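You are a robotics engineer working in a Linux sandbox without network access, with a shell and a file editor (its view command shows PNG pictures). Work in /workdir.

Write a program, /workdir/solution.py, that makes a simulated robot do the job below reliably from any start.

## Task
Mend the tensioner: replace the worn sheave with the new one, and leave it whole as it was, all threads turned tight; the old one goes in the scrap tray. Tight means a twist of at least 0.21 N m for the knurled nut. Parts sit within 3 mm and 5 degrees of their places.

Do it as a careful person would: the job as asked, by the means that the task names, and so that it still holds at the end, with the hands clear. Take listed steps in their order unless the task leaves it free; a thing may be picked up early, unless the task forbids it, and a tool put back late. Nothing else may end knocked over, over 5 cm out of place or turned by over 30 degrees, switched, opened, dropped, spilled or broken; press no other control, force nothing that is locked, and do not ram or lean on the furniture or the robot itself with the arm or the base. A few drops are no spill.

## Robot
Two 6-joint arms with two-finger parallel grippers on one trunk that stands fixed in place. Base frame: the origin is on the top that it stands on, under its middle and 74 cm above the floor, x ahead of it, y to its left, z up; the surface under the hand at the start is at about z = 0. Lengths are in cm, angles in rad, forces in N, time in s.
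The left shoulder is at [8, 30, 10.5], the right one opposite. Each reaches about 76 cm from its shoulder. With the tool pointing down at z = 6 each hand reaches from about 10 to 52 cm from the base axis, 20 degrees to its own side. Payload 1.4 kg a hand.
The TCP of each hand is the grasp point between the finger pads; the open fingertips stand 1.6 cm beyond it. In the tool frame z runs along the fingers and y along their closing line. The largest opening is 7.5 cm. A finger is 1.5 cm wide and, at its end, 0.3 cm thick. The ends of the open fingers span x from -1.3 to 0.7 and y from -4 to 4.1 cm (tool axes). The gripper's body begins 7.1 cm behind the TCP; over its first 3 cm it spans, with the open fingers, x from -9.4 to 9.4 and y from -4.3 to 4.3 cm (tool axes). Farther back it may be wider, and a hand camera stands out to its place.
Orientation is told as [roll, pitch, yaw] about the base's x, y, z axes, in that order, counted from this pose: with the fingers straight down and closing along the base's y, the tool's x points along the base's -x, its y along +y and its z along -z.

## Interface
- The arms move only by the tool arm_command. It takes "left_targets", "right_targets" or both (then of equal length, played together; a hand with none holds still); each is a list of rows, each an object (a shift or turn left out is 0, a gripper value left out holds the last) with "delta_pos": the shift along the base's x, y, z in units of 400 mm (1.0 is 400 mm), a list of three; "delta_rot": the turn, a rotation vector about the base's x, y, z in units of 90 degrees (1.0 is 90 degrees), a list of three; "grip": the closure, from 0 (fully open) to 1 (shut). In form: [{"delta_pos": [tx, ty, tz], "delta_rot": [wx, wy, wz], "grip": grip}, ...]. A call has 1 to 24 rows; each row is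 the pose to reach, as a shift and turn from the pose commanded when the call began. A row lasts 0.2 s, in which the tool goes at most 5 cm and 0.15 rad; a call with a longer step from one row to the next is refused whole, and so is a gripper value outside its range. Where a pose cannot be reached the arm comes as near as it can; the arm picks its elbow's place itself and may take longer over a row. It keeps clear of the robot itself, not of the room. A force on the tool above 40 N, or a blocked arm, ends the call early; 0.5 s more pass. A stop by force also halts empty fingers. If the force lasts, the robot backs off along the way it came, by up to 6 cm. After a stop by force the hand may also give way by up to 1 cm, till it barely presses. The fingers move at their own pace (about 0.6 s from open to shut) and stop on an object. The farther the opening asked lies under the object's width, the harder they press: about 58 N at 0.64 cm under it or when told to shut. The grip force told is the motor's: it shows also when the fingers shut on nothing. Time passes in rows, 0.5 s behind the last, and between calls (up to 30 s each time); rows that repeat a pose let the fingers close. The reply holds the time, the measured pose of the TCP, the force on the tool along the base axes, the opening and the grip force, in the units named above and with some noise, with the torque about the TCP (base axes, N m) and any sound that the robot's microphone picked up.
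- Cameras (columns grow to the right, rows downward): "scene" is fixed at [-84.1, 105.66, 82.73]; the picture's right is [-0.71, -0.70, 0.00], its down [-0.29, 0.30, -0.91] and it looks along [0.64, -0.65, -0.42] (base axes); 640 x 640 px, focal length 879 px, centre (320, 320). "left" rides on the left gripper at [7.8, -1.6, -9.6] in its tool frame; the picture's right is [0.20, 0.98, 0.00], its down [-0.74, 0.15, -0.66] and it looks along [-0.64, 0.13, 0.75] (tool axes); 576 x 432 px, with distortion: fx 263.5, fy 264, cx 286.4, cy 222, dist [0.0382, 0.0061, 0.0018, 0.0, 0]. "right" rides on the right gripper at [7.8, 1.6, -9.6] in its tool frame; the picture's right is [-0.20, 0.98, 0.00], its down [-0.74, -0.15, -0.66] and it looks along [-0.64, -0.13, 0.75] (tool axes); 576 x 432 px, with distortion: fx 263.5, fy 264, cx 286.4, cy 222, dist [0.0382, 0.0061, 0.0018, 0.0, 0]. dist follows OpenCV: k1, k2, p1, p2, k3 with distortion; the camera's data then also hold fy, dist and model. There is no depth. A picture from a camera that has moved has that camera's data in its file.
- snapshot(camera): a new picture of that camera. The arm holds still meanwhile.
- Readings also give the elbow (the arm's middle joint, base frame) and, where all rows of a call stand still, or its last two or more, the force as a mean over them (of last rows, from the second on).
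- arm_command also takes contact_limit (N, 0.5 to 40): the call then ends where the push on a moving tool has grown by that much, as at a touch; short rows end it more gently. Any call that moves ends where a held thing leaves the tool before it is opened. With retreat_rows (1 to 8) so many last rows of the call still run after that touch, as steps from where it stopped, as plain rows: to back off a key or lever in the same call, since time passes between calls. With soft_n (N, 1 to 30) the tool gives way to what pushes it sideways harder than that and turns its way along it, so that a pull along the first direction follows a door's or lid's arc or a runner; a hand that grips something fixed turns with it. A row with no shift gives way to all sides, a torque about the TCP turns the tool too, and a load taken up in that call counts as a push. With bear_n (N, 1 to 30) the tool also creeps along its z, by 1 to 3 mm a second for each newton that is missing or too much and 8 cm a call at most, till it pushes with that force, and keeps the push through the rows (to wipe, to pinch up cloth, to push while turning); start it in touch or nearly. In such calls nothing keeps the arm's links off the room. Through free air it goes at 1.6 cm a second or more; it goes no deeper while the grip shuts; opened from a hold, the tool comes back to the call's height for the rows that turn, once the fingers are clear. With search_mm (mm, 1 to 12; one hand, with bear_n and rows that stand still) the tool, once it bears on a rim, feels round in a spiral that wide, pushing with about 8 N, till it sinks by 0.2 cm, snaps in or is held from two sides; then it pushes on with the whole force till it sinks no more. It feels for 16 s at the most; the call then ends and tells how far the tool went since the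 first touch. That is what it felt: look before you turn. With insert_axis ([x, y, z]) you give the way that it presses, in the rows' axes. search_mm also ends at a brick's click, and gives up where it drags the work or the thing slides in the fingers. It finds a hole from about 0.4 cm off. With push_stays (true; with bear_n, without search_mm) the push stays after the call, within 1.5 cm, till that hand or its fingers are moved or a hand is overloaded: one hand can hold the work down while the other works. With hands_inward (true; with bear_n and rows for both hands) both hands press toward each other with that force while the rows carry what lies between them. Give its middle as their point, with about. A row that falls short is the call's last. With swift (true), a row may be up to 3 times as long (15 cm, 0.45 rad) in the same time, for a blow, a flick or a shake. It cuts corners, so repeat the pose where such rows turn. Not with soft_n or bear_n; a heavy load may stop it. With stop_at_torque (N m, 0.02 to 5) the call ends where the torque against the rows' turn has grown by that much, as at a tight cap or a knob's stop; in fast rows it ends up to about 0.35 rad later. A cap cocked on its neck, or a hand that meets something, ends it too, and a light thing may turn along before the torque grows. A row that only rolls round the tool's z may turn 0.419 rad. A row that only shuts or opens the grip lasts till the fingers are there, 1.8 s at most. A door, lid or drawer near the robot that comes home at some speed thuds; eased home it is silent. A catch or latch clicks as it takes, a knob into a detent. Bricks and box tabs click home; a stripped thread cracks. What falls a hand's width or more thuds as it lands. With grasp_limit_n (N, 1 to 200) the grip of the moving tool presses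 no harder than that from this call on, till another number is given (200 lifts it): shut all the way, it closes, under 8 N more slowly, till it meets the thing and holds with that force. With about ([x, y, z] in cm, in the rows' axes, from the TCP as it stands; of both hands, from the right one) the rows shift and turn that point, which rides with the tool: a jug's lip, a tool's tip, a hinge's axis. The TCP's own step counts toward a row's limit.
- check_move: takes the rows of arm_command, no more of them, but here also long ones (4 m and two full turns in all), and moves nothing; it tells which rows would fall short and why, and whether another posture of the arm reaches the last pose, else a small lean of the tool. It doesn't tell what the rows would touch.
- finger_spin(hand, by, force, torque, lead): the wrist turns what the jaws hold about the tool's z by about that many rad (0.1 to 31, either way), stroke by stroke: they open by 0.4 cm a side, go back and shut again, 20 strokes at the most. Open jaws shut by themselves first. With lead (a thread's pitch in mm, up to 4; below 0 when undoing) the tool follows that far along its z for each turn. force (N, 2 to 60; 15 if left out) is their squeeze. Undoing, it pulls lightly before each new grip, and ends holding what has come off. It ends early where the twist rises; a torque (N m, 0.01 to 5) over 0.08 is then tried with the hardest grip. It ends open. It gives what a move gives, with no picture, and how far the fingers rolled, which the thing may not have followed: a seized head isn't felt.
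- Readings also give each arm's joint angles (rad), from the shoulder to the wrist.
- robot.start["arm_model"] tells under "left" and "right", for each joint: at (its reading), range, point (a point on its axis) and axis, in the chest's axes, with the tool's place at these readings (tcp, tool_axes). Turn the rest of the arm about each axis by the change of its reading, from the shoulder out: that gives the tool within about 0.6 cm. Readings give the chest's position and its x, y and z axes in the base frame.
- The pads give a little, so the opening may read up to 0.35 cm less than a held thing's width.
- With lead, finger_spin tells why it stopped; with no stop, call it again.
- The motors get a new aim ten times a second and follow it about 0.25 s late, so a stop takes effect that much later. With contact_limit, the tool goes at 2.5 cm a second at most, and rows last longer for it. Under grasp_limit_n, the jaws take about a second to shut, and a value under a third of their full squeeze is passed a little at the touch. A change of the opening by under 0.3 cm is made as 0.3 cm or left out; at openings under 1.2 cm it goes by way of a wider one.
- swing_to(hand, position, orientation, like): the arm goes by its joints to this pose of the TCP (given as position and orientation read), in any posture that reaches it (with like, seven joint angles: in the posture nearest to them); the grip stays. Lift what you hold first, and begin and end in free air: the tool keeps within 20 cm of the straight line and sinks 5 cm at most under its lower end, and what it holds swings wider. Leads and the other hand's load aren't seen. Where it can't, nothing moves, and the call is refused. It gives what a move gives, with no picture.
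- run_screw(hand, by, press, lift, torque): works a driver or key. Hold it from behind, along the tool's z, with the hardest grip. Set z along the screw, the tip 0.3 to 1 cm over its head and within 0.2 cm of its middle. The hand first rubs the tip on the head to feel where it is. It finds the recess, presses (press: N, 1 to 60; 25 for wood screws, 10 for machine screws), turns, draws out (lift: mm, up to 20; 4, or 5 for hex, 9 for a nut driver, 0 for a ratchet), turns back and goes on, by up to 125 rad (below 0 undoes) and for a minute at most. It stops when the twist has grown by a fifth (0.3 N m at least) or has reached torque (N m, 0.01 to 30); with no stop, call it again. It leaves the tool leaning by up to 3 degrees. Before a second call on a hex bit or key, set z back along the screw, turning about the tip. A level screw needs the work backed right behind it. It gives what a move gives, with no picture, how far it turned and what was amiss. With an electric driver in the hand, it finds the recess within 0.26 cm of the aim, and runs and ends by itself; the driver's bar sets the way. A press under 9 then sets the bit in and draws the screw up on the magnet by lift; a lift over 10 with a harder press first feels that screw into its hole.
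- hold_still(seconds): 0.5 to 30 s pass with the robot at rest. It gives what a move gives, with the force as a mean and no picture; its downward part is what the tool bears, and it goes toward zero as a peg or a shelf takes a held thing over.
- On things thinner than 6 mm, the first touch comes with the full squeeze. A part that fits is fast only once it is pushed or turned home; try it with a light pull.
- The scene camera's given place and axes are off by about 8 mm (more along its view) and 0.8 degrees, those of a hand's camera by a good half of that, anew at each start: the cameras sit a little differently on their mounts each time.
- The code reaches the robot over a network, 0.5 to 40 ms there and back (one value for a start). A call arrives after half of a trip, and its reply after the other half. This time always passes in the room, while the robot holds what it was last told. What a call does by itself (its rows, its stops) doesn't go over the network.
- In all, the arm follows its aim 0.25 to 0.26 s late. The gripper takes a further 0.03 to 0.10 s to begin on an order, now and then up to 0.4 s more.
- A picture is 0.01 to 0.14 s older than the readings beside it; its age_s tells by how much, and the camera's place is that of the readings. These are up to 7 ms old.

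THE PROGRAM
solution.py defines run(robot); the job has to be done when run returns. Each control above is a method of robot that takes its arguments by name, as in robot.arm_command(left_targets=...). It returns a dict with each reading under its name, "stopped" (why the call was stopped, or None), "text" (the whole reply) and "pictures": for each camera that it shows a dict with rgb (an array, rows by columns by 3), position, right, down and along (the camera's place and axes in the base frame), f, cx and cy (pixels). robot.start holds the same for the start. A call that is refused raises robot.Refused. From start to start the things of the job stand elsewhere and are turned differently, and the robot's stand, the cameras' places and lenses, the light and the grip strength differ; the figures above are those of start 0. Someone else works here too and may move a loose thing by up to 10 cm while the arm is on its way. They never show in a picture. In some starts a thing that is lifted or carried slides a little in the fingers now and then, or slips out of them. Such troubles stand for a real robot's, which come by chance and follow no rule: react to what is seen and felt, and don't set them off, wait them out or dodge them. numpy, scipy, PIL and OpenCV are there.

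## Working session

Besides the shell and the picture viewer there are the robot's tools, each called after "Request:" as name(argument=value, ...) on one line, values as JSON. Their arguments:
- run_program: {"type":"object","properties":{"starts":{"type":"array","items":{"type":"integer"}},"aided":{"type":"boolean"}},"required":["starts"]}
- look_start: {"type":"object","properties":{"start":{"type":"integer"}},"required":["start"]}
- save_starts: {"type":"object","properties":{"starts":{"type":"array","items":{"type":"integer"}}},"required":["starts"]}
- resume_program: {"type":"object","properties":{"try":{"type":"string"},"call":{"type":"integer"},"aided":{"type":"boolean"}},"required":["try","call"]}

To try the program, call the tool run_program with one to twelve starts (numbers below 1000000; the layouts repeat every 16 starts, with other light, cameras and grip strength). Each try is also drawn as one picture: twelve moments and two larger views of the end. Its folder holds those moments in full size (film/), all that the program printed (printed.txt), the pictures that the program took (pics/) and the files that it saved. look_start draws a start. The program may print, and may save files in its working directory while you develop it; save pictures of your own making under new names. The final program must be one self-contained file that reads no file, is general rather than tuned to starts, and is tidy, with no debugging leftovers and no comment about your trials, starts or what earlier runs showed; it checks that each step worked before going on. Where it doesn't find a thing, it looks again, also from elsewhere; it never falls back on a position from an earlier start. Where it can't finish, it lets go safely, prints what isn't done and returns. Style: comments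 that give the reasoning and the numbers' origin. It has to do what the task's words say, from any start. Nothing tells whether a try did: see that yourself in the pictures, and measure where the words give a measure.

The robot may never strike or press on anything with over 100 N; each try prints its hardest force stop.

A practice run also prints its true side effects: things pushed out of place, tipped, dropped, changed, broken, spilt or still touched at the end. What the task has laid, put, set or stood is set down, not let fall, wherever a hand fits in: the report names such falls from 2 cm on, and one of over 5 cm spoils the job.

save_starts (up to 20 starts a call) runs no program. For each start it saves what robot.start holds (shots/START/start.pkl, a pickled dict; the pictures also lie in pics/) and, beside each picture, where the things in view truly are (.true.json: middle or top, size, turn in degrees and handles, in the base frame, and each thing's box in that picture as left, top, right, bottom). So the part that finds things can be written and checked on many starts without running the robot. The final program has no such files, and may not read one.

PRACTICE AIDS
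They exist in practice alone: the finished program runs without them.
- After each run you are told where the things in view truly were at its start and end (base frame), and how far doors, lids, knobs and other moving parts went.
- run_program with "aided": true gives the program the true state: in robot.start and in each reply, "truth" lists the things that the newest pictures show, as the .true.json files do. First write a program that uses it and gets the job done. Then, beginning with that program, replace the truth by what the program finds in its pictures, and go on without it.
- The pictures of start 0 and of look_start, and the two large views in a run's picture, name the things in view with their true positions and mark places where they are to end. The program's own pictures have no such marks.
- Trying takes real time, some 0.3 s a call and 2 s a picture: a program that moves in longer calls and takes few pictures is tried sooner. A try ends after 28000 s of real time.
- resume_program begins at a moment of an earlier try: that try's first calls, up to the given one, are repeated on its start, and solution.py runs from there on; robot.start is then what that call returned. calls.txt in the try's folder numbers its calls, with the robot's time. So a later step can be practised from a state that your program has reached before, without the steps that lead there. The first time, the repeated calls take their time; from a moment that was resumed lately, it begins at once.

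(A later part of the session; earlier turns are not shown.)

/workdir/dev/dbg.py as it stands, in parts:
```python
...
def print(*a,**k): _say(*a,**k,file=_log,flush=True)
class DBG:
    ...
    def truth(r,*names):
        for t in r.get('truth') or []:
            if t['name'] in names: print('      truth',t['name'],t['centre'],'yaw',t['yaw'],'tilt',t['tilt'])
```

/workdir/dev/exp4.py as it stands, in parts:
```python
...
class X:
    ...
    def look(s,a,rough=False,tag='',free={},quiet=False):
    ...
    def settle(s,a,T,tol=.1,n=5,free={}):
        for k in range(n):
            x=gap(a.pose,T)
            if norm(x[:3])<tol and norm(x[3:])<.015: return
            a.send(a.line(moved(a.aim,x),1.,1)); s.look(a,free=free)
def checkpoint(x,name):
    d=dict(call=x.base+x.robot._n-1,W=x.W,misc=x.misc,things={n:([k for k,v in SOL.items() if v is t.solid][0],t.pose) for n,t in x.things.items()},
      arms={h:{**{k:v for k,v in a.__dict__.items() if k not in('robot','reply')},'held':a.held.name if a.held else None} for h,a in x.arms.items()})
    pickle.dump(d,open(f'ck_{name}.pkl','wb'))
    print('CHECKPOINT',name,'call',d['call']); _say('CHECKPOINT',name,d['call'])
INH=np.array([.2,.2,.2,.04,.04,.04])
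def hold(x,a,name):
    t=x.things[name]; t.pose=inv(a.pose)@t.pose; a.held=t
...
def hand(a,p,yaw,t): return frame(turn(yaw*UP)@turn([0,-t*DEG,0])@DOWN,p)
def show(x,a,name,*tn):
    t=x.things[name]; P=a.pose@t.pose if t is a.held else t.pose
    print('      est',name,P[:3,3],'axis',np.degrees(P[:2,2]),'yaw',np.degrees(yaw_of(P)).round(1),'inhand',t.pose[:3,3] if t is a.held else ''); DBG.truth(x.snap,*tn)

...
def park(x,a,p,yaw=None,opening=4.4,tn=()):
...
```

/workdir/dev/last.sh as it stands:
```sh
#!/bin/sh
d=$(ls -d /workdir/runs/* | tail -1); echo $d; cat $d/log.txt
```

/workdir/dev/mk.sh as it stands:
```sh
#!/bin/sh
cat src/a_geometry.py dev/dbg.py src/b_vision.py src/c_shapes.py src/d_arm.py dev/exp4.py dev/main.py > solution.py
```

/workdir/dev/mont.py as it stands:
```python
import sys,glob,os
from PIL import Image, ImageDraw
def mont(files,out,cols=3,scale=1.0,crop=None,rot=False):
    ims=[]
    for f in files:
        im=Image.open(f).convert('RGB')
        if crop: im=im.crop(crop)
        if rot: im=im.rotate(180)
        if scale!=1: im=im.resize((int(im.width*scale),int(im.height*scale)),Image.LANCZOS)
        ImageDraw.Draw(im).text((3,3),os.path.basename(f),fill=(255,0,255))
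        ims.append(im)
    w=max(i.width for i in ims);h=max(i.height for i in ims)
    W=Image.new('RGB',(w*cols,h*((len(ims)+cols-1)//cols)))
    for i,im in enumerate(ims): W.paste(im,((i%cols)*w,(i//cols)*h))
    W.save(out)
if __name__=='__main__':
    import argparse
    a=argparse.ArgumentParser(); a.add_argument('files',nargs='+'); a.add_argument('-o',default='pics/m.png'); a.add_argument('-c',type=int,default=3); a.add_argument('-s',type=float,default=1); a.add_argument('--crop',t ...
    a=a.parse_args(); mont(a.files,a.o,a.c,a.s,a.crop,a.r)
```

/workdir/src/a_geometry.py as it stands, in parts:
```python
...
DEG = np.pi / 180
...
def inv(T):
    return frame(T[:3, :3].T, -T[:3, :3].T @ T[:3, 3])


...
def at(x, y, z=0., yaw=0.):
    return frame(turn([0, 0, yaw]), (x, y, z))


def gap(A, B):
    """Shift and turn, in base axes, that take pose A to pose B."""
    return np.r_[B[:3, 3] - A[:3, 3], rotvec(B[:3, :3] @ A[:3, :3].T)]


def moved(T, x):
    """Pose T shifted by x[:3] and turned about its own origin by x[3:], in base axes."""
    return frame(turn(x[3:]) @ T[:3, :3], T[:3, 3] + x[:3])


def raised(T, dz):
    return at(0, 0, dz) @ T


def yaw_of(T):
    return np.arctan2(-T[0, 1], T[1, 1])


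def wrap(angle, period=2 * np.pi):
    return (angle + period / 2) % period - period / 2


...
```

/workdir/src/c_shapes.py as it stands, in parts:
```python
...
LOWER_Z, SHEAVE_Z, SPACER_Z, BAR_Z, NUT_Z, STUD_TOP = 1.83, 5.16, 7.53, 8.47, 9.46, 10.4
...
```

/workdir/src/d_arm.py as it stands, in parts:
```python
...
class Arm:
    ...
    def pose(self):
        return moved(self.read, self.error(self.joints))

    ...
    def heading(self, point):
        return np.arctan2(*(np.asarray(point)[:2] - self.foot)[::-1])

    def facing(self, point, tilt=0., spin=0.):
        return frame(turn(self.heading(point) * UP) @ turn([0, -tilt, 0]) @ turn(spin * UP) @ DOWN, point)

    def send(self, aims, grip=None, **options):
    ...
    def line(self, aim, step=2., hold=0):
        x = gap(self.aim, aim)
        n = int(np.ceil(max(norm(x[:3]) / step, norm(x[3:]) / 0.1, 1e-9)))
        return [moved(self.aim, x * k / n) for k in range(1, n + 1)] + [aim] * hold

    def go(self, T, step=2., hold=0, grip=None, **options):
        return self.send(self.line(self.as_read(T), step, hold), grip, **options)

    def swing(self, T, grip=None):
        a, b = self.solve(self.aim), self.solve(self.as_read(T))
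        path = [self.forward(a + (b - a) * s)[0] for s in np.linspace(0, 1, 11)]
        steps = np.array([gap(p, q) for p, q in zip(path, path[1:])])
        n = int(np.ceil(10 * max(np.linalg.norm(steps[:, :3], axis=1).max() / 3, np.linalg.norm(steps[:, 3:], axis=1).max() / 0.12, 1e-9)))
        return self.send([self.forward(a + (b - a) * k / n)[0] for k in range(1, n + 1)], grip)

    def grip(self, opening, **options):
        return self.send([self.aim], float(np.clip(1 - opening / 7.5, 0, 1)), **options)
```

```bash
cd /workdir; dev/last.sh | cut -c1-230 | tail -48;  d=$(ls -d runs/* | tail -1); python dev/mont.py $(ls $d/fit/* | tail -4) -o pics/m.png -c 2 -s 0.7
```

```text
   [115] t=413.3 l pos [14.79 16.06  9.86] lag [-0.11 -0.1  -0.24] [ 0.2  0.2 -0.1] F [-0.7  1.1 -3.2] w 4.39 0.0   
  look 26 [116]  pos [14.7  16.04  9.87] tilt [ 3.94 -6.28] surprise [-0.06 -0.02  0.03] [ 0.05  0.12 -0.04] sd [0.03 0.03 0.05] 213 254 {'nutL': (42, 45)}
      est nutL [14.87 16.1  -0.  ] axis [ 0. -0.] yaw -91.7 inhand 
      truth knurled nut [14.9, 16.1, 0.7] yaw -125.0 tilt 0
      truth knurled nut [15.0, -5.7, 0.7] yaw -108.0 tilt 0
   [117] t=414.8 l pos [14.68 15.98 17.81] lag [-0.03 -0.07 -0.05] [-0.3 -0.1 -0.3] F [-3.2  3.  -5.9] w 4.39 0.0   
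CHECKPOINT nutsoff call 263
   [118] t=417.1 l pos [27.66 29.87 15.91] lag [-0.35 -0.14 -0.05] [0.  0.3 0.4] F [ 1.  -0.9  0.4] w 4.39 0.0   
   [119] t=420.7 r pos [25.6   4.84 14.51] lag [ 0.1  -0.15  0.08] [ 0.1 -0.2 -0. ] F [1.3 1.  1.2] w 4.37 0.1   
  look 27 [120]  pos [25.62  4.81 14.63] tilt [-0.05  9.74] surprise [-0.02 -0.09  0.07] [-0.73  0.12 -0.19] sd [0.02 0.01 0.02] 351 357 {}
   [121] t=421.7 r pos [25.58  4.89 12.15] lag [ 0.09 -0.1   0.21] [-0.   0.1 -0.1] F [-2.7 -9.4 -3.5] w 4.37 0.1   
  look 28 [122]  pos [25.64  5.   12.2 ] tilt [-0.45  8.58] surprise [ 0.01  0.03 -0.02] [0.32 0.35 0.  ] sd [0.01 0.01 0.01] 380 390 {}
   [123] t=422.8 r pos [25.44  4.93 11.74] lag [ 0.08 -0.09  0.04] [ 0.   0.3 -0.1] F [-4.5 -9.7 -4.4] w 4.37 0.0   
  look 29 [124]  pos [25.46  5.01 11.79] tilt [0.24 7.82] surprise [-0.02  0.01  0.01] [-0.22 -0.51 -0.01] sd [0.01 0.01 0.01] 383 394 {}
   [125] t=423.8 r pos [25.46  4.92 11.83] lag [ 0.09 -0.1  -0.07] [-0.1 -0.2 -0.1] F [-0.8 -4.3 -2.8] w 4.37 0.2   
  look 30 [126]  pos [25.46  5.   11.85] tilt [0.26 7.82] surprise [-0.03 -0.   -0.03] [-0.    0.13  0.03] sd [0.01 0.01 0.01] 382 392 {}
   [127] t=424.9 r pos [25.46  4.96 12.  ] lag [ 0.07 -0.05  0.02] [ 0.  -0.2 -0.2] F [-0.7 -1.4 -0.8] w 4.37 0.0   
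  look 31 [128]  pos [25.4   5.08 12.07] tilt [0.06 8.16] surprise [-0.09  0.06  0.03] [-0.01 -0.05  0.12] sd [0.01 0.01 0.01] 378 387 {}
   [129] t=425.9 r pos [25.45  4.96 12.04] lag [ 0.05 -0.03  0.12] [ 0.  -0.1  0.2] F [-0.6 -2.7 -0.4] w 4.37 0.0   
  look 32 [130]  pos [25.42  5.06 12.08] tilt [-0.05  7.94] surprise [-0.03  0.03  0.  ] [ 0.   -0.02  0.1 ] sd [0.01 0.01 0.01] 382 389 {}
   [131] t=427.0 r pos [25.43  5.02 11.91] lag [-0.02  0.07  0.1 ] [ 0.  -0.2  0.2] F [1.3 3.5 2. ] w 4.37 0.0   
  look 33 [132]  pos [25.45  5.09 11.91] tilt [-0.03  7.99] surprise [ 0.01  0.   -0.04] [-0.01  0.06 -0.  ] sd [0.01 0.01 0.01] 384 390 {}
   [133] t=428.6 r pos [25.51  4.91  9.27] lag [ 0.01 -0.08 -0.28] [-0.8  0.3  0.1] F [2.4 3.6 1.3] w 4.37 0.0   
  look 34 [134]  pos [25.5   5.    9.28] tilt [-0.34  7.64] surprise [-0.03  0.04 -0.02] [ 0.06 -0.13 -0.  ] sd [0.   0.   0.01] 401 422 {}
   [135] t=429.7 r pos [25.46  4.97  9.47] lag [ 0.   -0.05 -0.36] [-0.4  0.2  0.1] F [1.  2.8 0.5] w 4.37 0.1   
  look 35 [136]  pos [25.52  5.02  9.53] tilt [0.07 8.28] surprise [ 0.05 -0.01 -0.  ] [ 0.02  0.02 -0.01] sd [0.   0.   0.01] 402 431 {}
CHECKPOINT atbar call 282
   [137] t=431.2 r pos [25.46  4.97  9.48] lag [-0.05 -0.04 -0.34] [-0.5  0.2  0. ] F [ 0.2  0.3 -0.2] w 2.95 58.2   
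  look 36 [138]  pos [25.49  5.01  9.54] tilt [0.09 8.31] surprise [ 0.02 -0.01 -0.  ] [ 0.09  0.   -0.  ] sd [0.   0.   0.01] 379 412 {}
   [139] t=434.3 r pos [25.46  5.03 12.99] lag [-0.05 -0.03 -0.31] [-0.2  0.   0. ] F [-1.1 -2.4 -2.6] w 2.95 58.2   
  look 37 [140]  pos [25.45  5.08 13.07] tilt [0.53 8.87] surprise [-0.01 -0.02  0.01] [-0.01 -0.16  0.04] sd [0.01 0.02 0.02] 297 301 {'bar': (130, 131)}
      est bar [25.47  5.07 12.02] axis [-0.85 -0.63] yaw -0.2 inhand [ 0.17 -0.01  1.03]
      truth tie bar [25.5, 5.0, 12.6] yaw -90.0 tilt 0
CHECKPOINT barup call 286
   [141] t=436.8 r pos [ 12.94 -14.01  12.83] lag [-0.09 -0.01 -0.22] [-0.5  0.8  0.2] F [3.7 4.3 2.8] w 2.95 57.7   
   [142] t=438.5 r pos [ 12.85 -14.45   3.42] lag [-0.12 -0.49  1.34] [-1.2  0.2  0.3] F [ 0.7  0.  18. ] w 2.93 58.0   
  look 38 [143]  pos [ 13.1  -14.53   3.64] tilt [4.73 6.95] surprise [ 0.2  -0.08  0.16] [ 0.18 -0.07 -0.22] sd [0.14 0.09 0.11] 49 148 {'bar': (26, 125)}
   [144] t=440.1 r pos [ 12.98 -14.56   3.44] lag [ 0.02 -0.62  2.75] [-1.4  0.3  0.1] F [ 3.2 -1.5 26.7] w 2.93 58.5   ["right hand out of reach, approached as far as the arm can: row 5 (row 5: the arm would meet the robot's body
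   [145] t=440.9 r pos [ 12.98 -14.56   3.44] lag [0. 0. 0.] [0.1 0.1 0.1] F [ 1.  -0.9 25.1] w 2.93 58.0   
   [146] t=441.8 r pos [ 12.99 -14.41   1.7 ] lag [-0.01  0.18 -1.72] [0.4 0.2 0. ] F [ 1.9 -1.3  8.1] w 4.44 0.1   
   [147] t=442.8 r pos [ 13.09 -14.04   3.26] lag [ 0.06  0.42 -2.44] [ 1.2 -0.6 -0.3] F [-1.1 -3.1 -3.3] w 4.44 0.0   
  look 39 [148]  pos [ 13.06 -13.88   3.22] tilt [4.86 7.95] surprise [-0.04  0.09 -0.06] [ 0.05 -0.11 -0.12] sd [0.08 0.05 0.08] 139 226 {'bar': (65, 144)}
      est bar [ 13.29 -15.02  -0.  ] axis [0. 0.] yaw -27.8 inhand 
      truth tie bar [13.2, -14.5, 3.3] yaw -120.0 tilt 22
   [149] t=444.0 r pos [ 13.18 -13.51   8.75] lag [ 0.06  0.42 -2.47] [ 1.  -0.4 -0.1] F [-0.2 -0.2 -2.1] w 4.44 0.0   
   [150] t=445.9 r pos [25.45 -0.03 11.33] lag [-0.05  0.52 -2.14] [ 1.7 -0.7 -0.5] F [-6.1 -6.3 -4.1] w 4.44 0.0   
  look 40 [151]  pos [25.41  0.06 11.37] tilt [ 5.79 10.03] surprise [-0.09  0.04 -0.  ] [-0.03  0.21  0.28] sd [0.01 0.01 0.01] 425 452 {}
CHECKPOINT baroff call 297
```

View /workdir/pics/m.png

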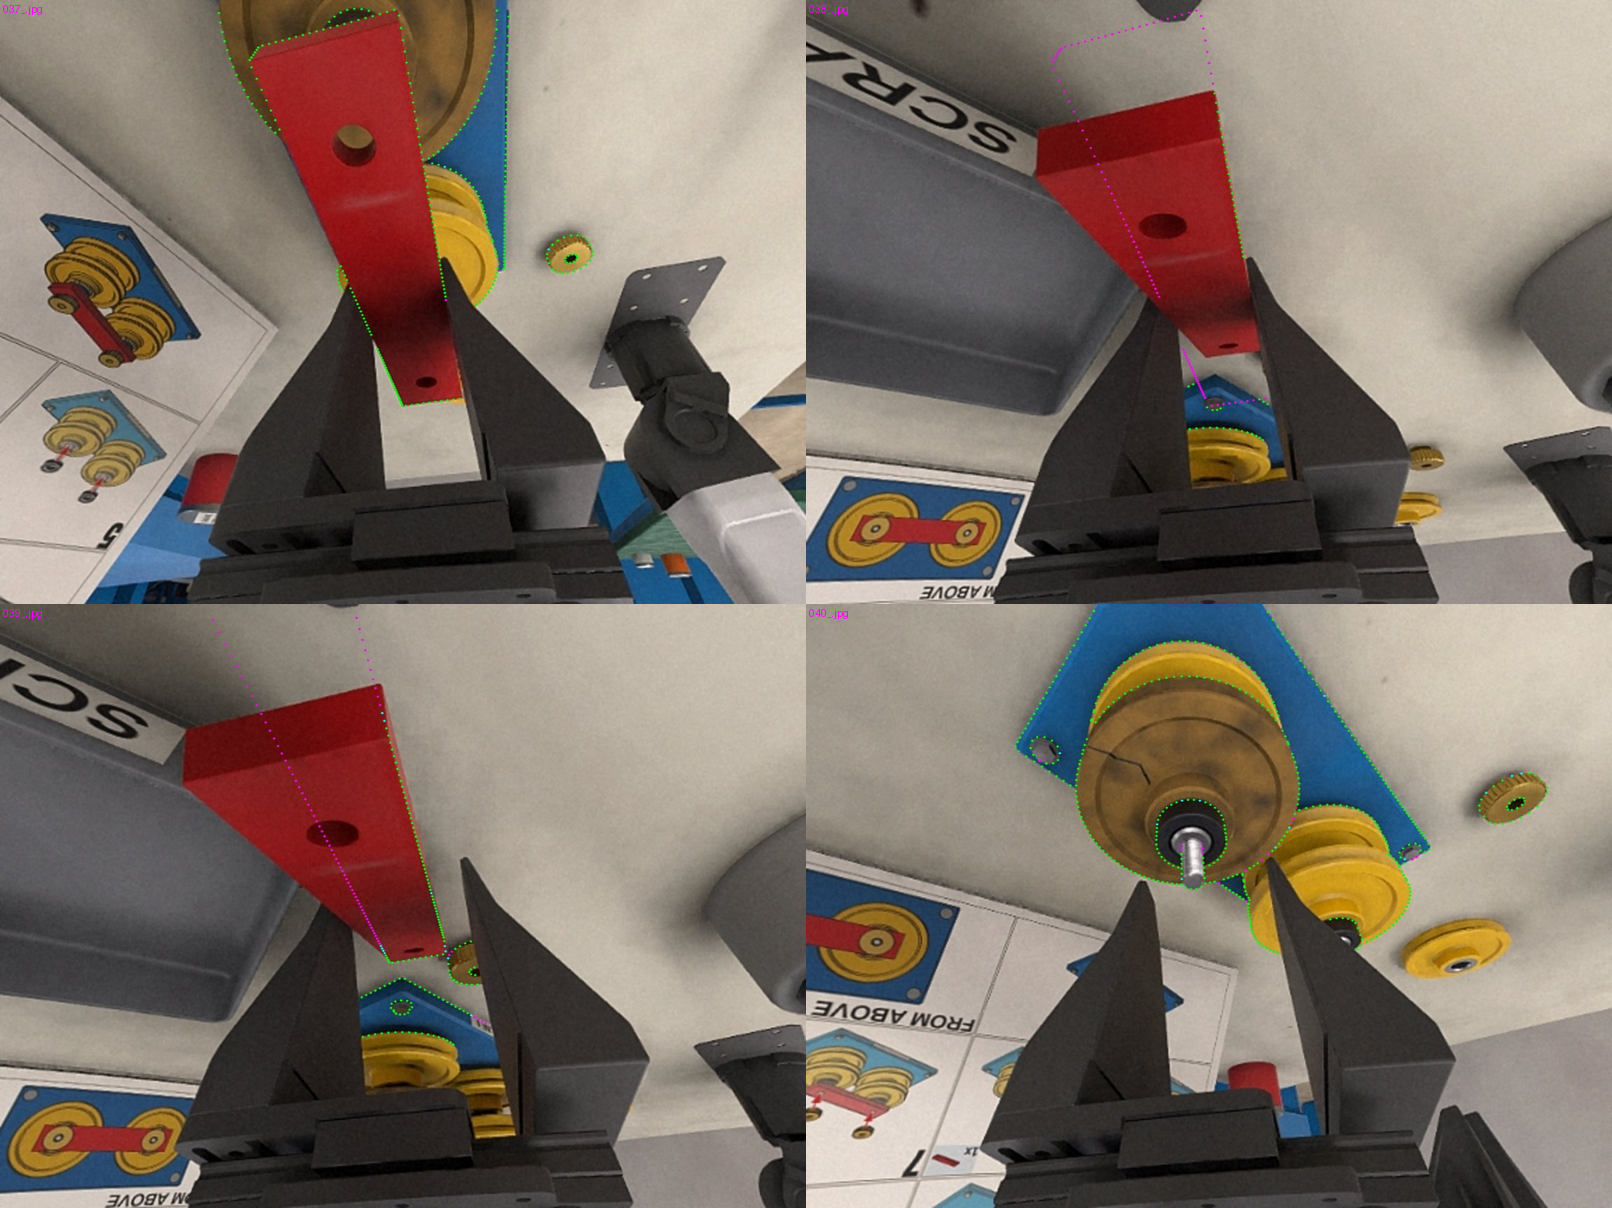

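```bash
cd /workdir; cat >> dev/exp4.py <<'EOF'
def trial(x,a,seat,top,off,tn,dyaw=0,r=.45,yawd=0):
    """seat: pose of part when home, top: z of part origin at first touch"""
    t=a.held; name=t.name; fr={name:INH/4}
    def H(z): return at(off[0],off[1],z-seat[2,3])@seat@at(0,0,0,dyaw*DEG)@inv(t.pose)
    a.go(H(top+.5),step=.7); x.look(a,free=fr); x.settle(a,H(top+.5),tol=.07,free=fr)
    P=a.pose@t.pose; print('TRIAL',off,dyaw,'above',P[:3,3]-seat[:3,3],np.degrees(P[:2,2]),np.degrees(wrap(yaw_of(P)-yaw_of(seat))))
    dz=top-.7-P[2,3]
    a.send(a.line(raised(a.aim,dz),.3,1)); x.look(a,free=fr); P=a.pose@t.pose; print('TRIAL   pressed',P[:3,3]-seat[:3,3],'depth',round(top-P[2,3],2),a.force)
    if top-P[2,3]<.25:
        c=a.aim
        a.send([moved(c,np.r_[r*min(1,(k+2)/16)*np.cos(k*.9),r*min(1,(k+2)/16)*np.sin(k*.9),0,0,0,yawd*DEG*np.sin(k*2.1)]) for k in range(22)]+[c,c]); x.look(a,free=fr); P=a.pose@t.pose; print('TRIAL   spiral',P[:3,3]-seat[:3,3],'depth',round(top-P[2,3],2),a.force)
    DBG.truth(x.snap,tn)
    ok=top-P[2,3]>.25
    a.send(a.line(raised(a.aim,1.6),.4))
    return ok
EOF
cat > dev/main.py <<'EOF'
def run(robot):
    x=X(robot,'018_start0/ck_barup.pkl'); a=x.arms['right']
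    seat=x.W@at(0,0,BAR_Z)
    for off,dy in(([0,0],0),([0,0],0),([.1,0],0),([0,.1],0),([-.2,0],0),([0,-.2],0),([0,0],1),([.2,.2],0),([.1,-.1],-1)):
        trial(x,a,seat,10.3,off,'tie bar',dy,yawd=1.2)
    def H(z): return raised(seat,z)@inv(a.held.pose)
    a.go(H(3.5))
    park(x,a,[17,5,0],0,tn=['tie bar'])
    checkpoint(x,'baroff')
EOF
sh dev/mk.sh
```

```text
(no output)
```

Request:
resume_program(try="018_start0", call=286, aided=true)

```text
start 0: the program ran to its end; ended at 543 s after 145 calls; force stops 0; side effects: none; picture: runs/019_start0/film.png
truly, at the start (base frame, cm): sheave middle [25.5, 10.5, 3.0], turned -90.0 degrees; sheave middle [25.5, -0.5, 3.0], turned -90.0 degrees; sheave middle [25.5, 10.5, 6.3], turned -90.0 degrees; shaft spacer middle [25.5, 10.5, 8.0], turned -90.0 degrees; sheave middle [23.2, 32.9, 1.2], turned 83.0 degrees; shaft spacer middle [25.5, -0.5, 8.0], turned -90.0 degrees; tie bar middle [25.5, 5.0, 9.0], turned -90.0 degrees; knurled nut middle [25.5, 10.5, 10.2], turned -90.0 degrees; knurled nut middle [25.5, -0.5, 10.2], turned -90.0 degrees; worn sheave middle [25.5, -0.5, 6.3], turned -90.0 degrees; scrap top [21.2, -21.8, 0.4], turned -73.0 degrees; scrap tray middle [21.2, -21.8, 1.6], turned -73.0 degrees; repair clipboard middle [58.0, -43.0, 0.6], turned -99.0 degrees; tensioner leaflet middle [53.3, 1.0, 13.3], turned -78.0 degrees
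truly, at the end (base frame, cm): sheave middle [25.5, 10.5, 3.0], turned -90.0 degrees; sheave middle [25.5, -0.5, 3.0], turned -90.0 degrees; sheave middle [25.5, 10.5, 6.3], turned -90.0 degrees; shaft spacer middle [25.5, 10.5, 8.0], turned -90.0 degrees; sheave middle [23.2, 32.9, 1.2], turned 83.0 degrees; shaft spacer middle [25.5, -0.5, 8.0], turned -90.0 degrees; tie bar middle [17.1, 4.9, 0.5], turned -90.0 degrees; knurled nut middle [14.9, 16.1, 0.7], turned -125.0 degrees; knurled nut middle [15.0, -5.7, 0.7], turned -108.0 degrees; worn sheave middle [25.5, -0.5, 6.3], turned -90.0 degrees; scrap top [21.2, -21.8, 0.4], turned -73.0 degrees; scrap tray middle [21.2, -21.8, 1.6], turned -73.0 degrees; tensioner leaflet middle [53.3, 1.0, 13.3], turned -78.0 degrees; sheave grease tin middle [63.0, 50.0, 3.8], turned -131.0 degrees
CHECKPOINT baroff 431
```

```bash
cd /workdir; dev/last.sh | grep 'TRIAL\|truth\|est '| cut -c1-230; dev/last.sh | tail -12 | cut -c1-230
```

```text
TRIAL [0, 0] 0 above [ 0.06 -0.01  2.41] [ 0.03 -0.01] -0.010254679662664575
TRIAL   pressed [ 0.07 -0.01  1.1 ] depth 0.73 [ 1.4  1.9 -0.8]
      truth tie bar [25.6, 5.0, 10.1] yaw -90.0 tilt 0
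TRIAL [0, 0] 0 above [0.01 0.02 2.38] [ 0.22 -0.06] -0.046578431530995466
TRIAL   pressed [-0.02 -0.03  1.04] depth 0.79 [1.4 1.8 0.5]
      truth tie bar [25.5, 5.0, 10.0] yaw -90.0 tilt 1
TRIAL [0.1, 0] 0 above [ 0.13 -0.03  2.41] [-0.23 -0.11] 0.056713027170309765
TRIAL   pressed [ 0.07 -0.09  1.12] depth 0.71 [1.3 3.2 0.3]
      truth tie bar [25.6, 4.9, 10.1] yaw -90.0 tilt 0
TRIAL [0, 0.1] 0 above [-0.07  0.17  2.27] [-0.12  0.03] 0.17330142503982546
TRIAL   pressed [-0.1   0.01  1.23] depth 0.6 [2.1 3.  0. ]
      truth tie bar [25.4, 5.0, 10.2] yaw -90.0 tilt 0
TRIAL [-0.2, 0] 0 above [-0.15  0.01  2.37] [-0.26 -0.06] -0.11471710215427001
TRIAL   pressed [-0.12 -0.    1.22] depth 0.61 [ 0.2  1.9 -0.9]
      truth tie bar [25.4, 5.0, 10.2] yaw -90.0 tilt 0
TRIAL [0, -0.2] 0 above [ 0.01 -0.24  2.23] [0.08 0.  ] -0.07393189925284792
TRIAL   pressed [ 0.   -0.28  2.13] depth -0.3 [1.7 3.1 3.3]
TRIAL   spiral [ 0.14 -0.54  2.07] depth -0.24 [2.1 2.1 3.7]
      truth tie bar [25.7, 4.5, 11.0] yaw -90.0 tilt 0
TRIAL [0, 0] 1 above [-0.06  0.04  2.12] [ 0.77 -0.03] 1.3299854482759368
TRIAL   pressed [-0.08 -0.02  1.99] depth -0.16 [2.7 3.7 4.4]
TRIAL   spiral [-0.02 -0.01  1.46] depth 0.37 [0.8 1.9 0.9]
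      truth tie bar [25.5, 5.0, 10.4] yaw -89.0 tilt 1
TRIAL [0.2, 0.2] 0 above [0.23 0.25 2.23] [-0.29 -0.02] 0.20763568837154553
TRIAL   pressed [0.27 0.23 2.1 ] depth -0.27 [1.7 2.4 4.3]
TRIAL   spiral [ 0.35 -0.18  2.07] depth -0.24 [0.2 0.4 3.5]
      truth tie bar [25.9, 4.8, 11.0] yaw -90.0 tilt 1
TRIAL [0.1, -0.1] -1 above [-0.01 -0.06  2.34] [0.03 0.03] -0.9194842387672059
TRIAL   pressed [-0.04 -0.04  1.06] depth 0.77 [ 1.8  0.7 -0.3]
      truth tie bar [25.5, 5.0, 10.0] yaw -91.0 tilt 0
      est bar [17.14  4.96 -0.  ] axis [-0.  0.] yaw 0.2 inhand 
      truth tie bar [17.1, 4.9, 0.5] yaw -90.0 tilt 0
   [138] t=535.3 r pos [16.88  4.9  12.24] lag [-0.13 -0.1  -0.49] [-0.8  0.4  0.1] F [ 4.8 11.9  3.4] w 2.93 57.8   
   [139] t=537.1 r pos [17.02  4.95  2.07] lag [ 0.04 -0.07  0.02] [-0.2  0.2 -0.1] F [ 1.2  0.8 -0.3] w 2.93 57.9   
  look 63 [140]  pos [17.09  5.12  2.1 ] tilt [-0.66  9.2 ] surprise [0.05 0.08 0.02] [0.99 0.4  0.03] sd [0.01 0.01 0.02] 248 359 {'bar': (117, 137)}
   [141] t=538.9 r pos [17.    4.97  1.56] lag [ 0.03 -0.06  0.91] [0.4 0.  0.1] F [1.8 1.6 5.3] w 2.93 58.0   
   [142] t=539.6 r pos [17.1   4.82  1.64] lag [ 0.1  -0.15  0.07] [ 0.   0.1 -0.2] F [2.5 7.6 0.6] w 2.93 58.2   
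   [143] t=540.6 r pos [16.84  4.84  1.64] lag [-0.16 -0.13  0.08] [-0.2  0.6 -0.2] F [0.  0.2 0.3] w 4.44 0.1   
   [144] t=541.7 r pos [16.82  4.8   5.32] lag [-0.02 -0.02 -0.32] [-0.4  0.1 -0. ] F [ 1.1  2.7 -1.2] w 4.44 0.0   
  look 64 [145]  pos [16.76  4.88  5.33] tilt [-1.24  7.86] surprise [-0.06  0.02 -0.  ] [-0.5   0.14 -0.01] sd [0.01 0.01 0.01] 369 436 {'bar': (132, 135)}
      est bar [17.14  4.96 -0.  ] axis [-0.  0.] yaw 0.2 inhand 
      truth tie bar [17.1, 4.9, 0.5] yaw -90.0 tilt 0
   [146] t=543.2 r pos [16.78  4.69 13.05] lag [ 0.01 -0.17 -0.28] [-0.  -0.3 -0. ] F [-1.5 -0.7 -4. ] w 4.44 0.1   
CHECKPOINT baroff call 431
```

```bash
cd /workdir; cat > dev/main.py <<'EOF'
def run(robot):
    x=X(robot,'019_start0/ck_baroff.pkl'); a=x.arms['right']
    seat=x.W@at(0,-5.5,SPACER_Z); n=seat[:3,3]
    a.go(raised(a.pose,2))
    a.swing(a.facing(n+[0,0,6],10*DEG)); x.look(a)
    T=a.facing(n+[0,0,4.8],8*DEG); x.settle(a,T,.15)
    T=a.facing(n+[0,0,1.75],8*DEG); a.go(T,step=.5); x.look(a); x.settle(a,T)
    a.grip(0); x.look(a); hold(x,a,'spacerR')
    a.send(a.line(raised(a.aim,4.2),.3)); x.look(a,free={'spacerR':INH}); show(x,a,'spacerR','shaft spacer')
    checkpoint(x,'spup')
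    for off in([0,0],[.1,0],[0,.15],[-.2,0],[0,-.3]):
        trial(x,a,seat,8.45,off,'shaft spacer')
    a.go(raised(seat,4.2)@inv(a.held.pose))
    park(x,a,[11,-11,0],tn=['shaft spacer'])
    a.go(raised(a.pose,2))
    checkpoint(x,'spoff')
    seat=x.W@at(0,-5.5,SHEAVE_Z); n=seat[:3,3]
    a.swing(a.facing(n+[0,0,8.4],10*DEG),grip=1-5.4/7.5); x.look(a)
    T=a.facing(n+[0,0,7.2],8*DEG); x.settle(a,T,.15)
    T=a.facing(n+[0,0,3.0],8*DEG); a.go(T,step=.5); x.look(a); x.settle(a,T)
    a.grip(0); x.look(a); hold(x,a,'upR')
    a.send(a.line(raised(a.aim,6.5),.3)); x.look(a,free={'upR':INH}); show(x,a,'upR','worn sheave')
    checkpoint(x,'shup')
    for off in([0,0],[.1,0],[0,.15],[-.2,0],[0,-.3]):
        trial(x,a,seat,8.45,off,'worn sheave')
    a.go(raised(seat,6.5)@inv(a.held.pose))
    park(x,a,[21.2,-21.8,0.4],opening=5.4,tn=['worn sheave'])
    a.swing(a.facing(n+[0,0,8.4],10*DEG)); x.look(a)
    checkpoint(x,'shoff')
EOF
sh dev/mk.sh
```

```text
(no output)
```

Request:
resume_program(try="019_start0", call=431, aided=true)

```text
start 0: the program ran to its end; ended at 692 s after 174 calls; force stops 0; side effects: none; picture: runs/020_start0/film.png
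truly, at the start (base frame, cm): sheave middle [25.5, 10.5, 3.0], turned -90.0 degrees; sheave middle [25.5, -0.5, 3.0], turned -90.0 degrees; sheave middle [25.5, 10.5, 6.3], turned -90.0 degrees; shaft spacer middle [25.5, 10.5, 8.0], turned -90.0 degrees; sheave middle [23.2, 32.9, 1.2], turned 83.0 degrees; shaft spacer middle [25.5, -0.5, 8.0], turned -90.0 degrees; tie bar middle [25.5, 5.0, 9.0], turned -90.0 degrees; knurled nut middle [25.5, 10.5, 10.2], turned -90.0 degrees; knurled nut middle [25.5, -0.5, 10.2], turned -90.0 degrees; worn sheave middle [25.5, -0.5, 6.3], turned -90.0 degrees; scrap top [21.2, -21.8, 0.4], turned -73.0 degrees; scrap tray middle [21.2, -21.8, 1.6], turned -73.0 degrees; repair clipboard middle [58.0, -43.0, 0.6], turned -99.0 degrees; tensioner leaflet middle [53.3, 1.0, 13.3], turned -78.0 degrees
truly, at the end (base frame, cm): sheave middle [25.5, 10.5, 3.0], turned -90.0 degrees; sheave middle [25.5, -0.5, 3.0], turned -90.0 degrees; shaft spacer middle [25.5, -0.5, 4.7], turned -90.0 degrees; sheave middle [25.5, 10.5, 6.3], turned -90.0 degrees; shaft spacer middle [25.5, 10.5, 8.0], turned -90.0 degrees; sheave middle [23.2, 32.9, 1.2], turned 83.0 degrees; tie bar middle [17.1, 4.9, 0.5], turned -90.0 degrees; knurled nut middle [14.9, 16.1, 0.7], turned -125.0 degrees; knurled nut middle [15.0, -5.7, 0.7], turned -108.0 degrees; worn sheave middle [21.2, -22.0, 1.6], turned -119.0 degrees; scrap top [21.2, -21.8, 0.4], turned -73.0 degrees; scrap tray middle [21.2, -21.8, 1.6], turned -73.0 degrees; tensioner leaflet middle [53.3, 1.0, 13.3], turned -78.0 degrees; sheave grease tin middle [63.0, 50.0, 3.8], turned -131.0 degrees
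CHECKPOINT spup 452
CHECKPOINT spoff 526
CHECKPOINT shup 538
CHECKPOINT shoff 605
```

```bash
cd /workdir; dev/last.sh | grep 'TRIAL\|truth\|est \|reach'| grep -v '10.5, 8.0' | cut -c1-230; dev/last.sh | grep -B3 'CHECKPOINT s.up' | cut -c1-230
```

```text
      est spacerR [25.53 -0.48 11.67] axis [0.58 0.86] yaw -0.0 inhand [ 0.23 -0.04  1.97]
      truth shaft spacer [25.5, -0.5, 12.3] yaw -90.0 tilt 0
TRIAL [0, 0] 0 above [0.02 0.04 1.42] [-0.01 -0.23] -0.011221938430488425
TRIAL   pressed [0.05 0.08 0.29] depth 0.63 [ 1.5  1.9 -0.4]
      truth shaft spacer [25.5, -0.5, 8.4] yaw -90.0 tilt 2
TRIAL [0.1, 0] 0 above [0.03 0.   1.41] [ 0.09 -0.09] -0.0038416448134397877
TRIAL   pressed [0.11 0.07 0.39] depth 0.53 [0.  0.5 0.6]
      truth shaft spacer [25.5, -0.5, 8.5] yaw -90.0 tilt 1
TRIAL [0, 0.15] 0 above [-0.06  0.22  1.58] [-0.21 -0.14] 0.11528069245810689
TRIAL   pressed [0.07 0.11 0.39] depth 0.53 [1.4 1.9 0.3]
      truth shaft spacer [25.5, -0.5, 8.6] yaw -90.0 tilt 2
TRIAL [-0.2, 0] 0 above [-0.27  0.    1.48] [ 0.03 -0.17] 0.05270985760552382
TRIAL   pressed [-0.18  0.17  0.78] depth 0.14 [3.  4.6 5.1]
TRIAL   spiral [-0.19  0.17  0.79] depth 0.13 [-0.4 -0.7  2.7]
      truth shaft spacer [25.2, -0.4, 8.9] yaw -90.0 tilt 2
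TRIAL [0, -0.3] 0 above [ 0.02 -0.31  1.3 ] [0.25 0.11] -0.006490535589086519
TRIAL   pressed [ 0.01 -0.3   0.79] depth 0.13 [4.7 7.8 7.1]
TRIAL   spiral [ 0.01 -0.18  0.78] depth 0.14 [0.7 1.4 2.2]
      truth shaft spacer [25.4, -0.8, 8.9] yaw -90.0 tilt 2
      est spacerR [ 10.88 -11.11  -0.  ] axis [0. 0.] yaw 18.7 inhand 
      truth shaft spacer [10.9, -11.0, 0.5] yaw -72.0 tilt 0
      est upR [25.49 -0.53 11.38] axis [-0.29 -0.55] yaw 0.0 inhand [ 0.43 -0.01  2.99]
      truth worn sheave [25.5, -0.5, 12.5] yaw -90.0 tilt 0
TRIAL [0, 0] 0 above [-0.02 -0.05  3.78] [ 0.14 -0.16] -0.03239156799809784
TRIAL   pressed [0.03 0.   2.58] depth 0.71 [0.2 0.1 0.1]
      truth worn sheave [25.5, -0.5, 8.9] yaw -90.0 tilt 0
TRIAL [0.1, 0] 0 above [0.1  0.05 3.75] [ 0.15 -0.16] 0.021681106026033854
TRIAL   pressed [0.04 0.01 3.  ] depth 0.29 [1.2 3.7 2.4]
      truth worn sheave [25.6, -0.5, 9.2] yaw -90.0 tilt 1
TRIAL [0, 0.15] 0 above [0.   0.2  3.77] [-0.15  0.1 ] -0.44678228019393734
TRIAL   pressed [-0.02  0.03  2.71] depth 0.58 [6.2 6.8 2.1]
      truth worn sheave [25.5, -0.5, 9.0] yaw -91.0 tilt 1
TRIAL [-0.2, 0] 0 above [-0.22 -0.02  3.78] [0.06 0.21] 0.052390640378357195
TRIAL   pressed [-0.04 -0.01  3.08] depth 0.21 [1.5 2.  1.6]
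TRIAL   spiral [0.04 0.   3.02] depth 0.27 [ 0.5 -0.5 -1.2]
      truth worn sheave [25.5, -0.5, 9.3] yaw -91.0 tilt 0
TRIAL [0, -0.3] 0 above [-0.03 -0.39  3.91] [0.03 0.03] -0.025111309058141736
TRIAL   pressed [ 0.03 -0.31  3.42] depth -0.13 [2.8 3.4 4.9]
TRIAL   spiral [-0.01 -0.05  2.64] depth 0.65 [-0.1  0.  -2.5]
      truth worn sheave [25.5, -0.6, 8.9] yaw -91.0 tilt 1
      est upR [ 21.22 -21.97   0.4 ] axis [ 0. -0.] yaw -27.8 inhand 
      truth worn sheave [21.2, -22.0, 1.6] yaw -119.0 tilt 0
      est spacerR [25.53 -0.48 11.67] axis [0.58 0.86] yaw -0.0 inhand [ 0.23 -0.04  1.97]
      truth shaft spacer [25.5, 10.5, 8.0] yaw -90.0 tilt 0
      truth shaft spacer [25.5, -0.5, 12.3] yaw -90.0 tilt 0
CHECKPOINT spup call 452
--
  look 46 [108]  pos [25.49 -0.54 14.4 ] tilt [4.38 7.04] surprise [-0.06  0.04  0.03] [-0.15  0.16  0.1 ] sd [0.03 0.02 0.02] 447 496 {'upR': (131, 166)}
      est upR [25.49 -0.53 11.38] axis [-0.29 -0.55] yaw 0.0 inhand [ 0.43 -0.01  2.99]
      truth worn sheave [25.5, -0.5, 12.5] yaw -90.0 tilt 0
CHECKPOINT shup call 538
```

```bash
cd /workdir; d=runs/020_start0; grep -n "look" $d/log.txt | grep -n "spacerR\|upR" | cut -c1-20 | sed -n '1p;2p;3p' ; grep -B4 "CHECKPOINT sp\(up\|off\)" $d/log.txt | grep look | cut -c1-30; ls $d/fit | tail -2; python dev/mont.py $(grep -B5 "CHECKPOINT spup" $d/log.txt | grep look | tail -1 | awk -v d=$d '{printf "%s/fit/%03d_.jpg",d,$2}') $d/fit/046_.jpg $(ls $d/fit/* | tail -2) -o pics/m.png -c 2 -s 0.7
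```

```text
10:21:  look 9 [22] 
11:27:  look 10 [24]
12:29:  look 11 [26]
  look 9 [22]  pos [25.46 -0.5
073_.jpg
074_.jpg
```

View /workdir/pics/m.png

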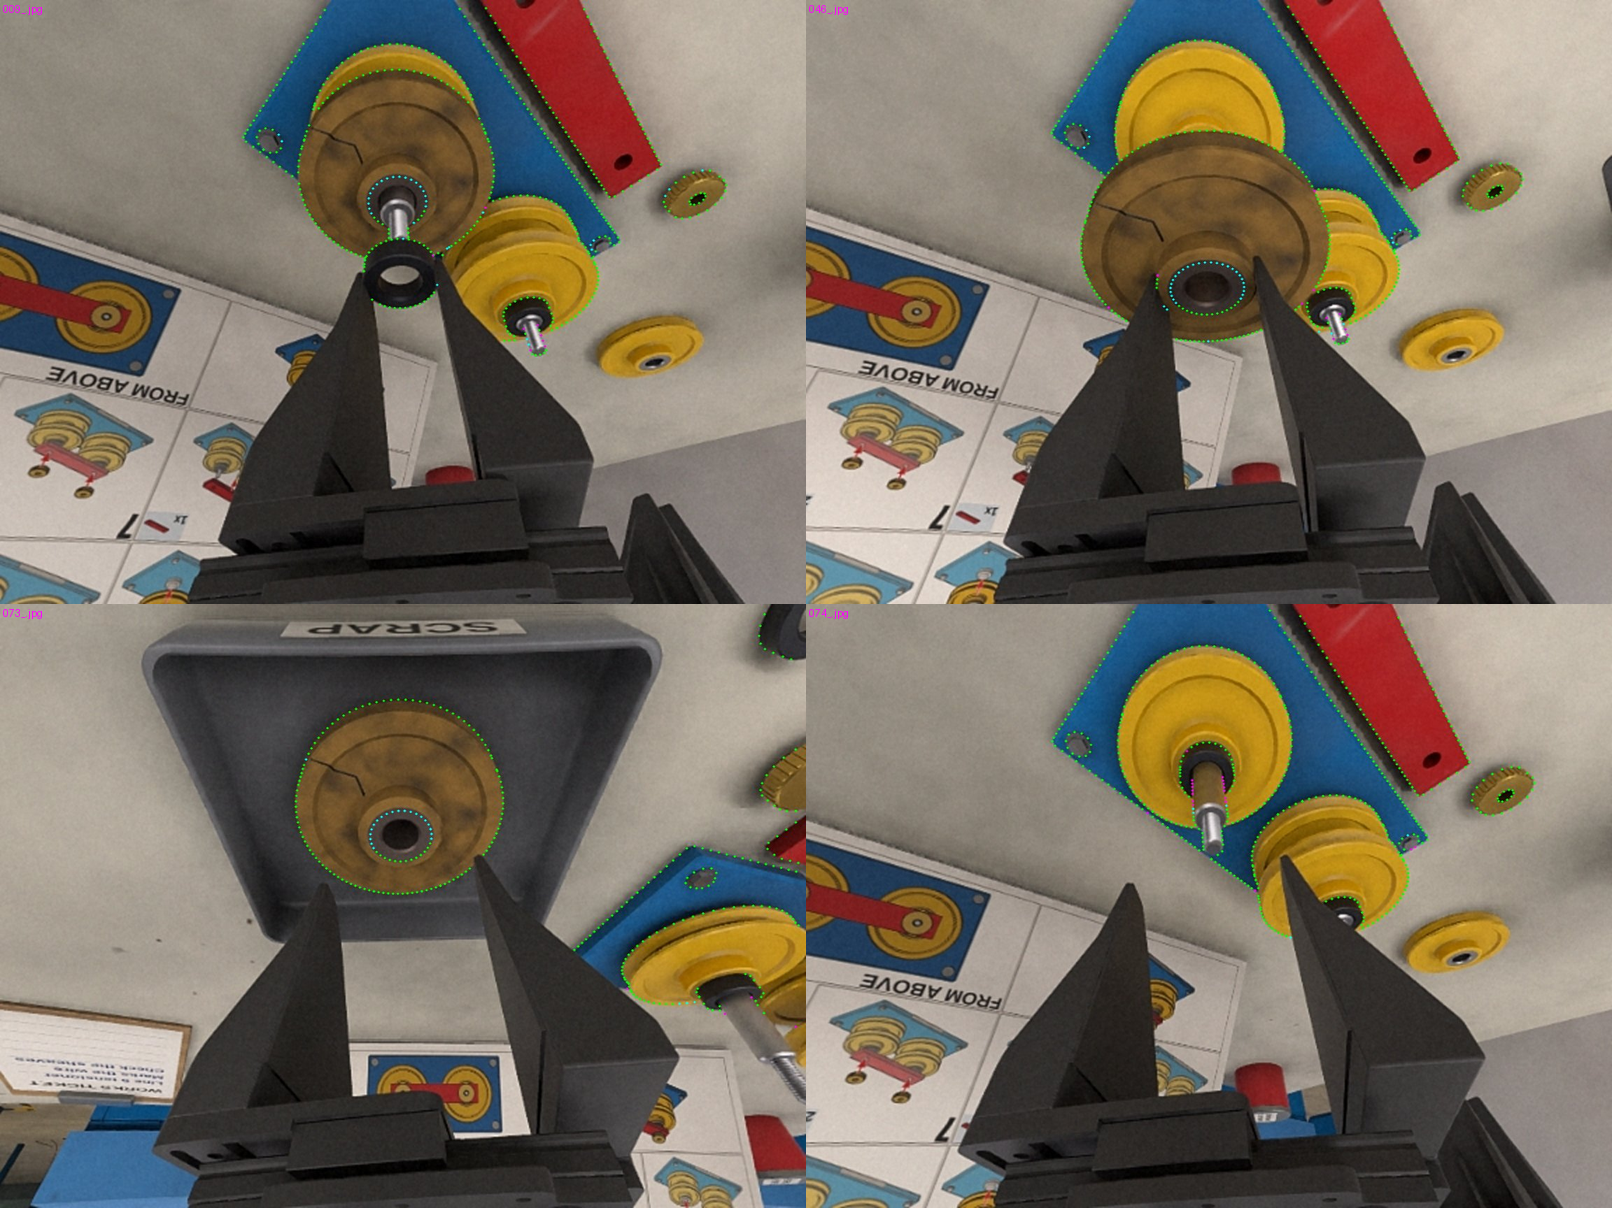

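```bash
cd /workdir; cat > dev/main.py <<'EOF'
def run(robot):
    x=X(robot); a=x.arms['right']; out=[]
    def chk(Ts):
        rows=[]
        for T in Ts:
            g=gap(a.aim,T); rows.append({'delta_pos':(g[:3]/40).tolist(),'delta_rot':(g[3:]/(np.pi/2)).tolist()})
        return robot.check_move(right_targets=rows)
    first=True
    a.swing(a.facing([30,-24,14],8*DEG))
    for hd in(0,45):
      u=np.array([np.cos(hd*DEG),np.sin(hd*DEG)])
      for z in(1.6,3,8,16):
        for t in(0,8,16):
            for s in(0,45,90,-90):
                Ts=[hand(a,np.r_[a.foot+u*r,z],(hd+s)*DEG,t) for r in range(28,5,-1)]
                r=chk(Ts); out.append((Ts,r['text'],('base',hd,z,t,s)))
                if first: print(r); first=False
    for z in(1.6,8,16):
        for s in(0,45,-45,90,-90):
          for yy in(-8,0,8):
            Ts=[hand(a,[xx,yy,z],a.heading([xx,yy])+s*DEG,8) for xx in range(26,3,-1)]
            r=chk(Ts); out.append((Ts,r['text'],('mast',yy,z,8,s)))
    pickle.dump(out,open('chk.pkl','wb'))
EOF
sh dev/mk.sh
```

```text
(no output)
```

Request:
run_program(starts=[0], aided=true)

```text
start 0: the program ran to its end; ended at 5 s after 142 calls; force stops 0; side effects: none; picture: runs/021_start0/film.png
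truly, at the start (base frame, cm): sheave middle [25.5, 10.5, 3.0], turned -90.0 degrees; sheave middle [25.5, -0.5, 3.0], turned -90.0 degrees; sheave middle [25.5, 10.5, 6.3], turned -90.0 degrees; shaft spacer middle [25.5, 10.5, 8.0], turned -90.0 degrees; sheave middle [23.2, 32.9, 1.2], turned 83.0 degrees; shaft spacer middle [25.5, -0.5, 8.0], turned -90.0 degrees; tie bar middle [25.5, 5.0, 9.0], turned -90.0 degrees; knurled nut middle [25.5, 10.5, 10.2], turned -90.0 degrees; knurled nut middle [25.5, -0.5, 10.2], turned -90.0 degrees; worn sheave middle [25.5, -0.5, 6.3], turned -90.0 degrees; scrap top [21.2, -21.8, 0.4], turned -73.0 degrees; scrap tray middle [21.2, -21.8, 1.6], turned -73.0 degrees; repair clipboard middle [58.0, -43.0, 0.6], turned -99.0 degrees; tensioner leaflet middle [53.3, 1.0, 13.3], turned -78.0 degrees
truly, at the end (base frame, cm): sheave middle [25.5, 10.5, 3.0], turned -90.0 degrees; sheave middle [25.5, -0.5, 3.0], turned -90.0 degrees; sheave middle [25.5, 10.5, 6.3], turned -90.0 degrees; shaft spacer middle [25.5, 10.5, 8.0], turned -90.0 degrees; sheave middle [23.2, 32.9, 1.2], turned 83.0 degrees; shaft spacer middle [25.5, -0.5, 8.0], turned -90.0 degrees; tie bar middle [25.5, 5.0, 9.0], turned -90.0 degrees; knurled nut middle [25.5, 10.5, 10.2], turned -90.0 degrees; knurled nut middle [25.5, -0.5, 10.2], turned -90.0 degrees; worn sheave middle [25.5, -0.5, 6.3], turned -90.0 degrees; scrap top [21.2, -21.8, 0.4], turned -73.0 degrees; scrap tray middle [21.2, -21.8, 1.6], turned -73.0 degrees; tensioner leaflet middle [53.3, 1.0, 13.3], turned -78.0 degrees; repair clipboard middle [58.0, -43.0, 0.6], turned -99.0 degrees
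```

```bash
cd /workdir; dev/last.sh | cut -c1-1500 | tail -3; python - <<'EOF'
import pickle,glob,re
o=pickle.load(open(sorted(glob.glob('/workdir/runs/*/chk.pkl'))[-1],'rb'))
for Ts,t,k in o[:3]+o[100:102]: print(k,t[:600])
EOF
```

```text
right mount [-0.08 -0.04 -0.1   0.    0.    0.  ] 98 100 [0.04 0.03 0.02 0.   0.   0.  ]
   [2] t=1.6 r pos [ 30.09 -24.07  14.02] lag [ 0.09 -0.07  0.02] [ 0.2  0.  -0.3] F [8.  0.1 5.3] w 7.49 0.1   
{'stopped': None, 'text': "right hand would fall short: row 13, 14, 15, 16, 17, 18, 19, 20, 21, 22, 23 (row 13: the arm would meet the robot's body; short by 0.4 cm and 0.0 rad; no clear posture reaches the last pose from here)", 'right hand would fall short': "row 13, 14, 15, 16, 17, 18, 19, 20, 21, 22, 23 (row 13: the arm would meet the robot's body; short by 0.4 cm and 0.0 rad; no clear posture reaches the last pose from here)", 'truth': [{'name': 'sheave', 'centre': [25.5, 10.5, 3.0], 'size': [9.0, 9.0, 2.4], 'yaw': -90.0, 'tilt': 0, 'foot_top_z': [1.8, 4.2]}, {'name': 'sheave', 'centre': [25.5, -0.5, 3.0], 'size': [9.0, 9.0, 2.4], 'yaw': -90.0, 'tilt': 0, 'foot_top_z': [1.8, 4.2]}, {'name': 'sheave', 'centre': [25.5, 10.5, 6.3], 'size': [9.0, 9.0, 2.4], 'yaw': -90.0, 'tilt': 0, 'foot_top_z': [5.1, 7.5]}, {'name': 'shaft spacer', 'centre': [25.5, 10.5, 8.0], 'size': [2.7, 2.7, 0.9], 'yaw': -90.0, 'tilt': 0, 'foot_top_z': [7.5, 8.4]}, {'name': 'sheave', 'centre': [23.2, 32.9, 1.2], 'size': [9.0, 9.0, 2.4], 'yaw': 83.0, 'tilt': 0, 'foot_top_z': [0.0, 2.4]}, {'name': 'shaft spacer', 'centre': [25.5, -0.5, 8.0], 'size': [2.7, 2.7, 0.9], 'yaw': -90.0, 'tilt': 0, 'foot_top_z': [7.5, 8.4]}, {'name': 'tie bar', 'centre': [25.5, 5.0, 9.0], 'size': [15.0, 3.0, 1.0], 'yaw': -90.0, 'tilt': 0, 'foot_top_z': [8.5, 9.5]}, {'name': 'knurled nut',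 'centre': [25.5, 10.5, 10.2], 'size': [3.0, 3.0, 1.4], 'yaw': -90.0, 'tilt': 0, 'foot_top_z': [9.5, 10.9]}, {'name': 'knurled nut', 'centre': [
('base', 0, 1.6, 0, 0) right hand would fall short: row 13, 14, 15, 16, 17, 18, 19, 20, 21, 22, 23 (row 13: the arm would meet the robot's body; short by 0.4 cm and 0.0 rad; no clear posture reaches the last pose from here)
('base', 0, 1.6, 0, 45) right hand would fall short: row 17, 18, 19, 20, 21, 22, 23 (row 17: the arm would meet the robot's body; short by 0.7 cm and 0.0 rad; no clear posture reaches the last pose from here)
('base', 0, 1.6, 0, 90) right hand would fall short: row 17, 18, 19, 20, 21, 22, 23 (row 17: the arm would meet the robot's body; short by 0.6 cm and 0.0 rad; no clear posture reaches the last pose from here)
('mast', 0, 1.6, 8, 45) right hand would fall short: row 16, 17, 18, 19, 20, 21, 22, 23 (row 16: the arm would meet the robot's body; short by 0.8 cm and 0.017 rad; no clear posture reaches the last pose from here)
('mast', 8, 1.6, 8, 45) right hand would fall short: row 21, 22, 23 (row 21: the arm would meet the robot's body; short by 1.2 cm and 0.035 rad; no clear posture reaches the last pose from here)
```

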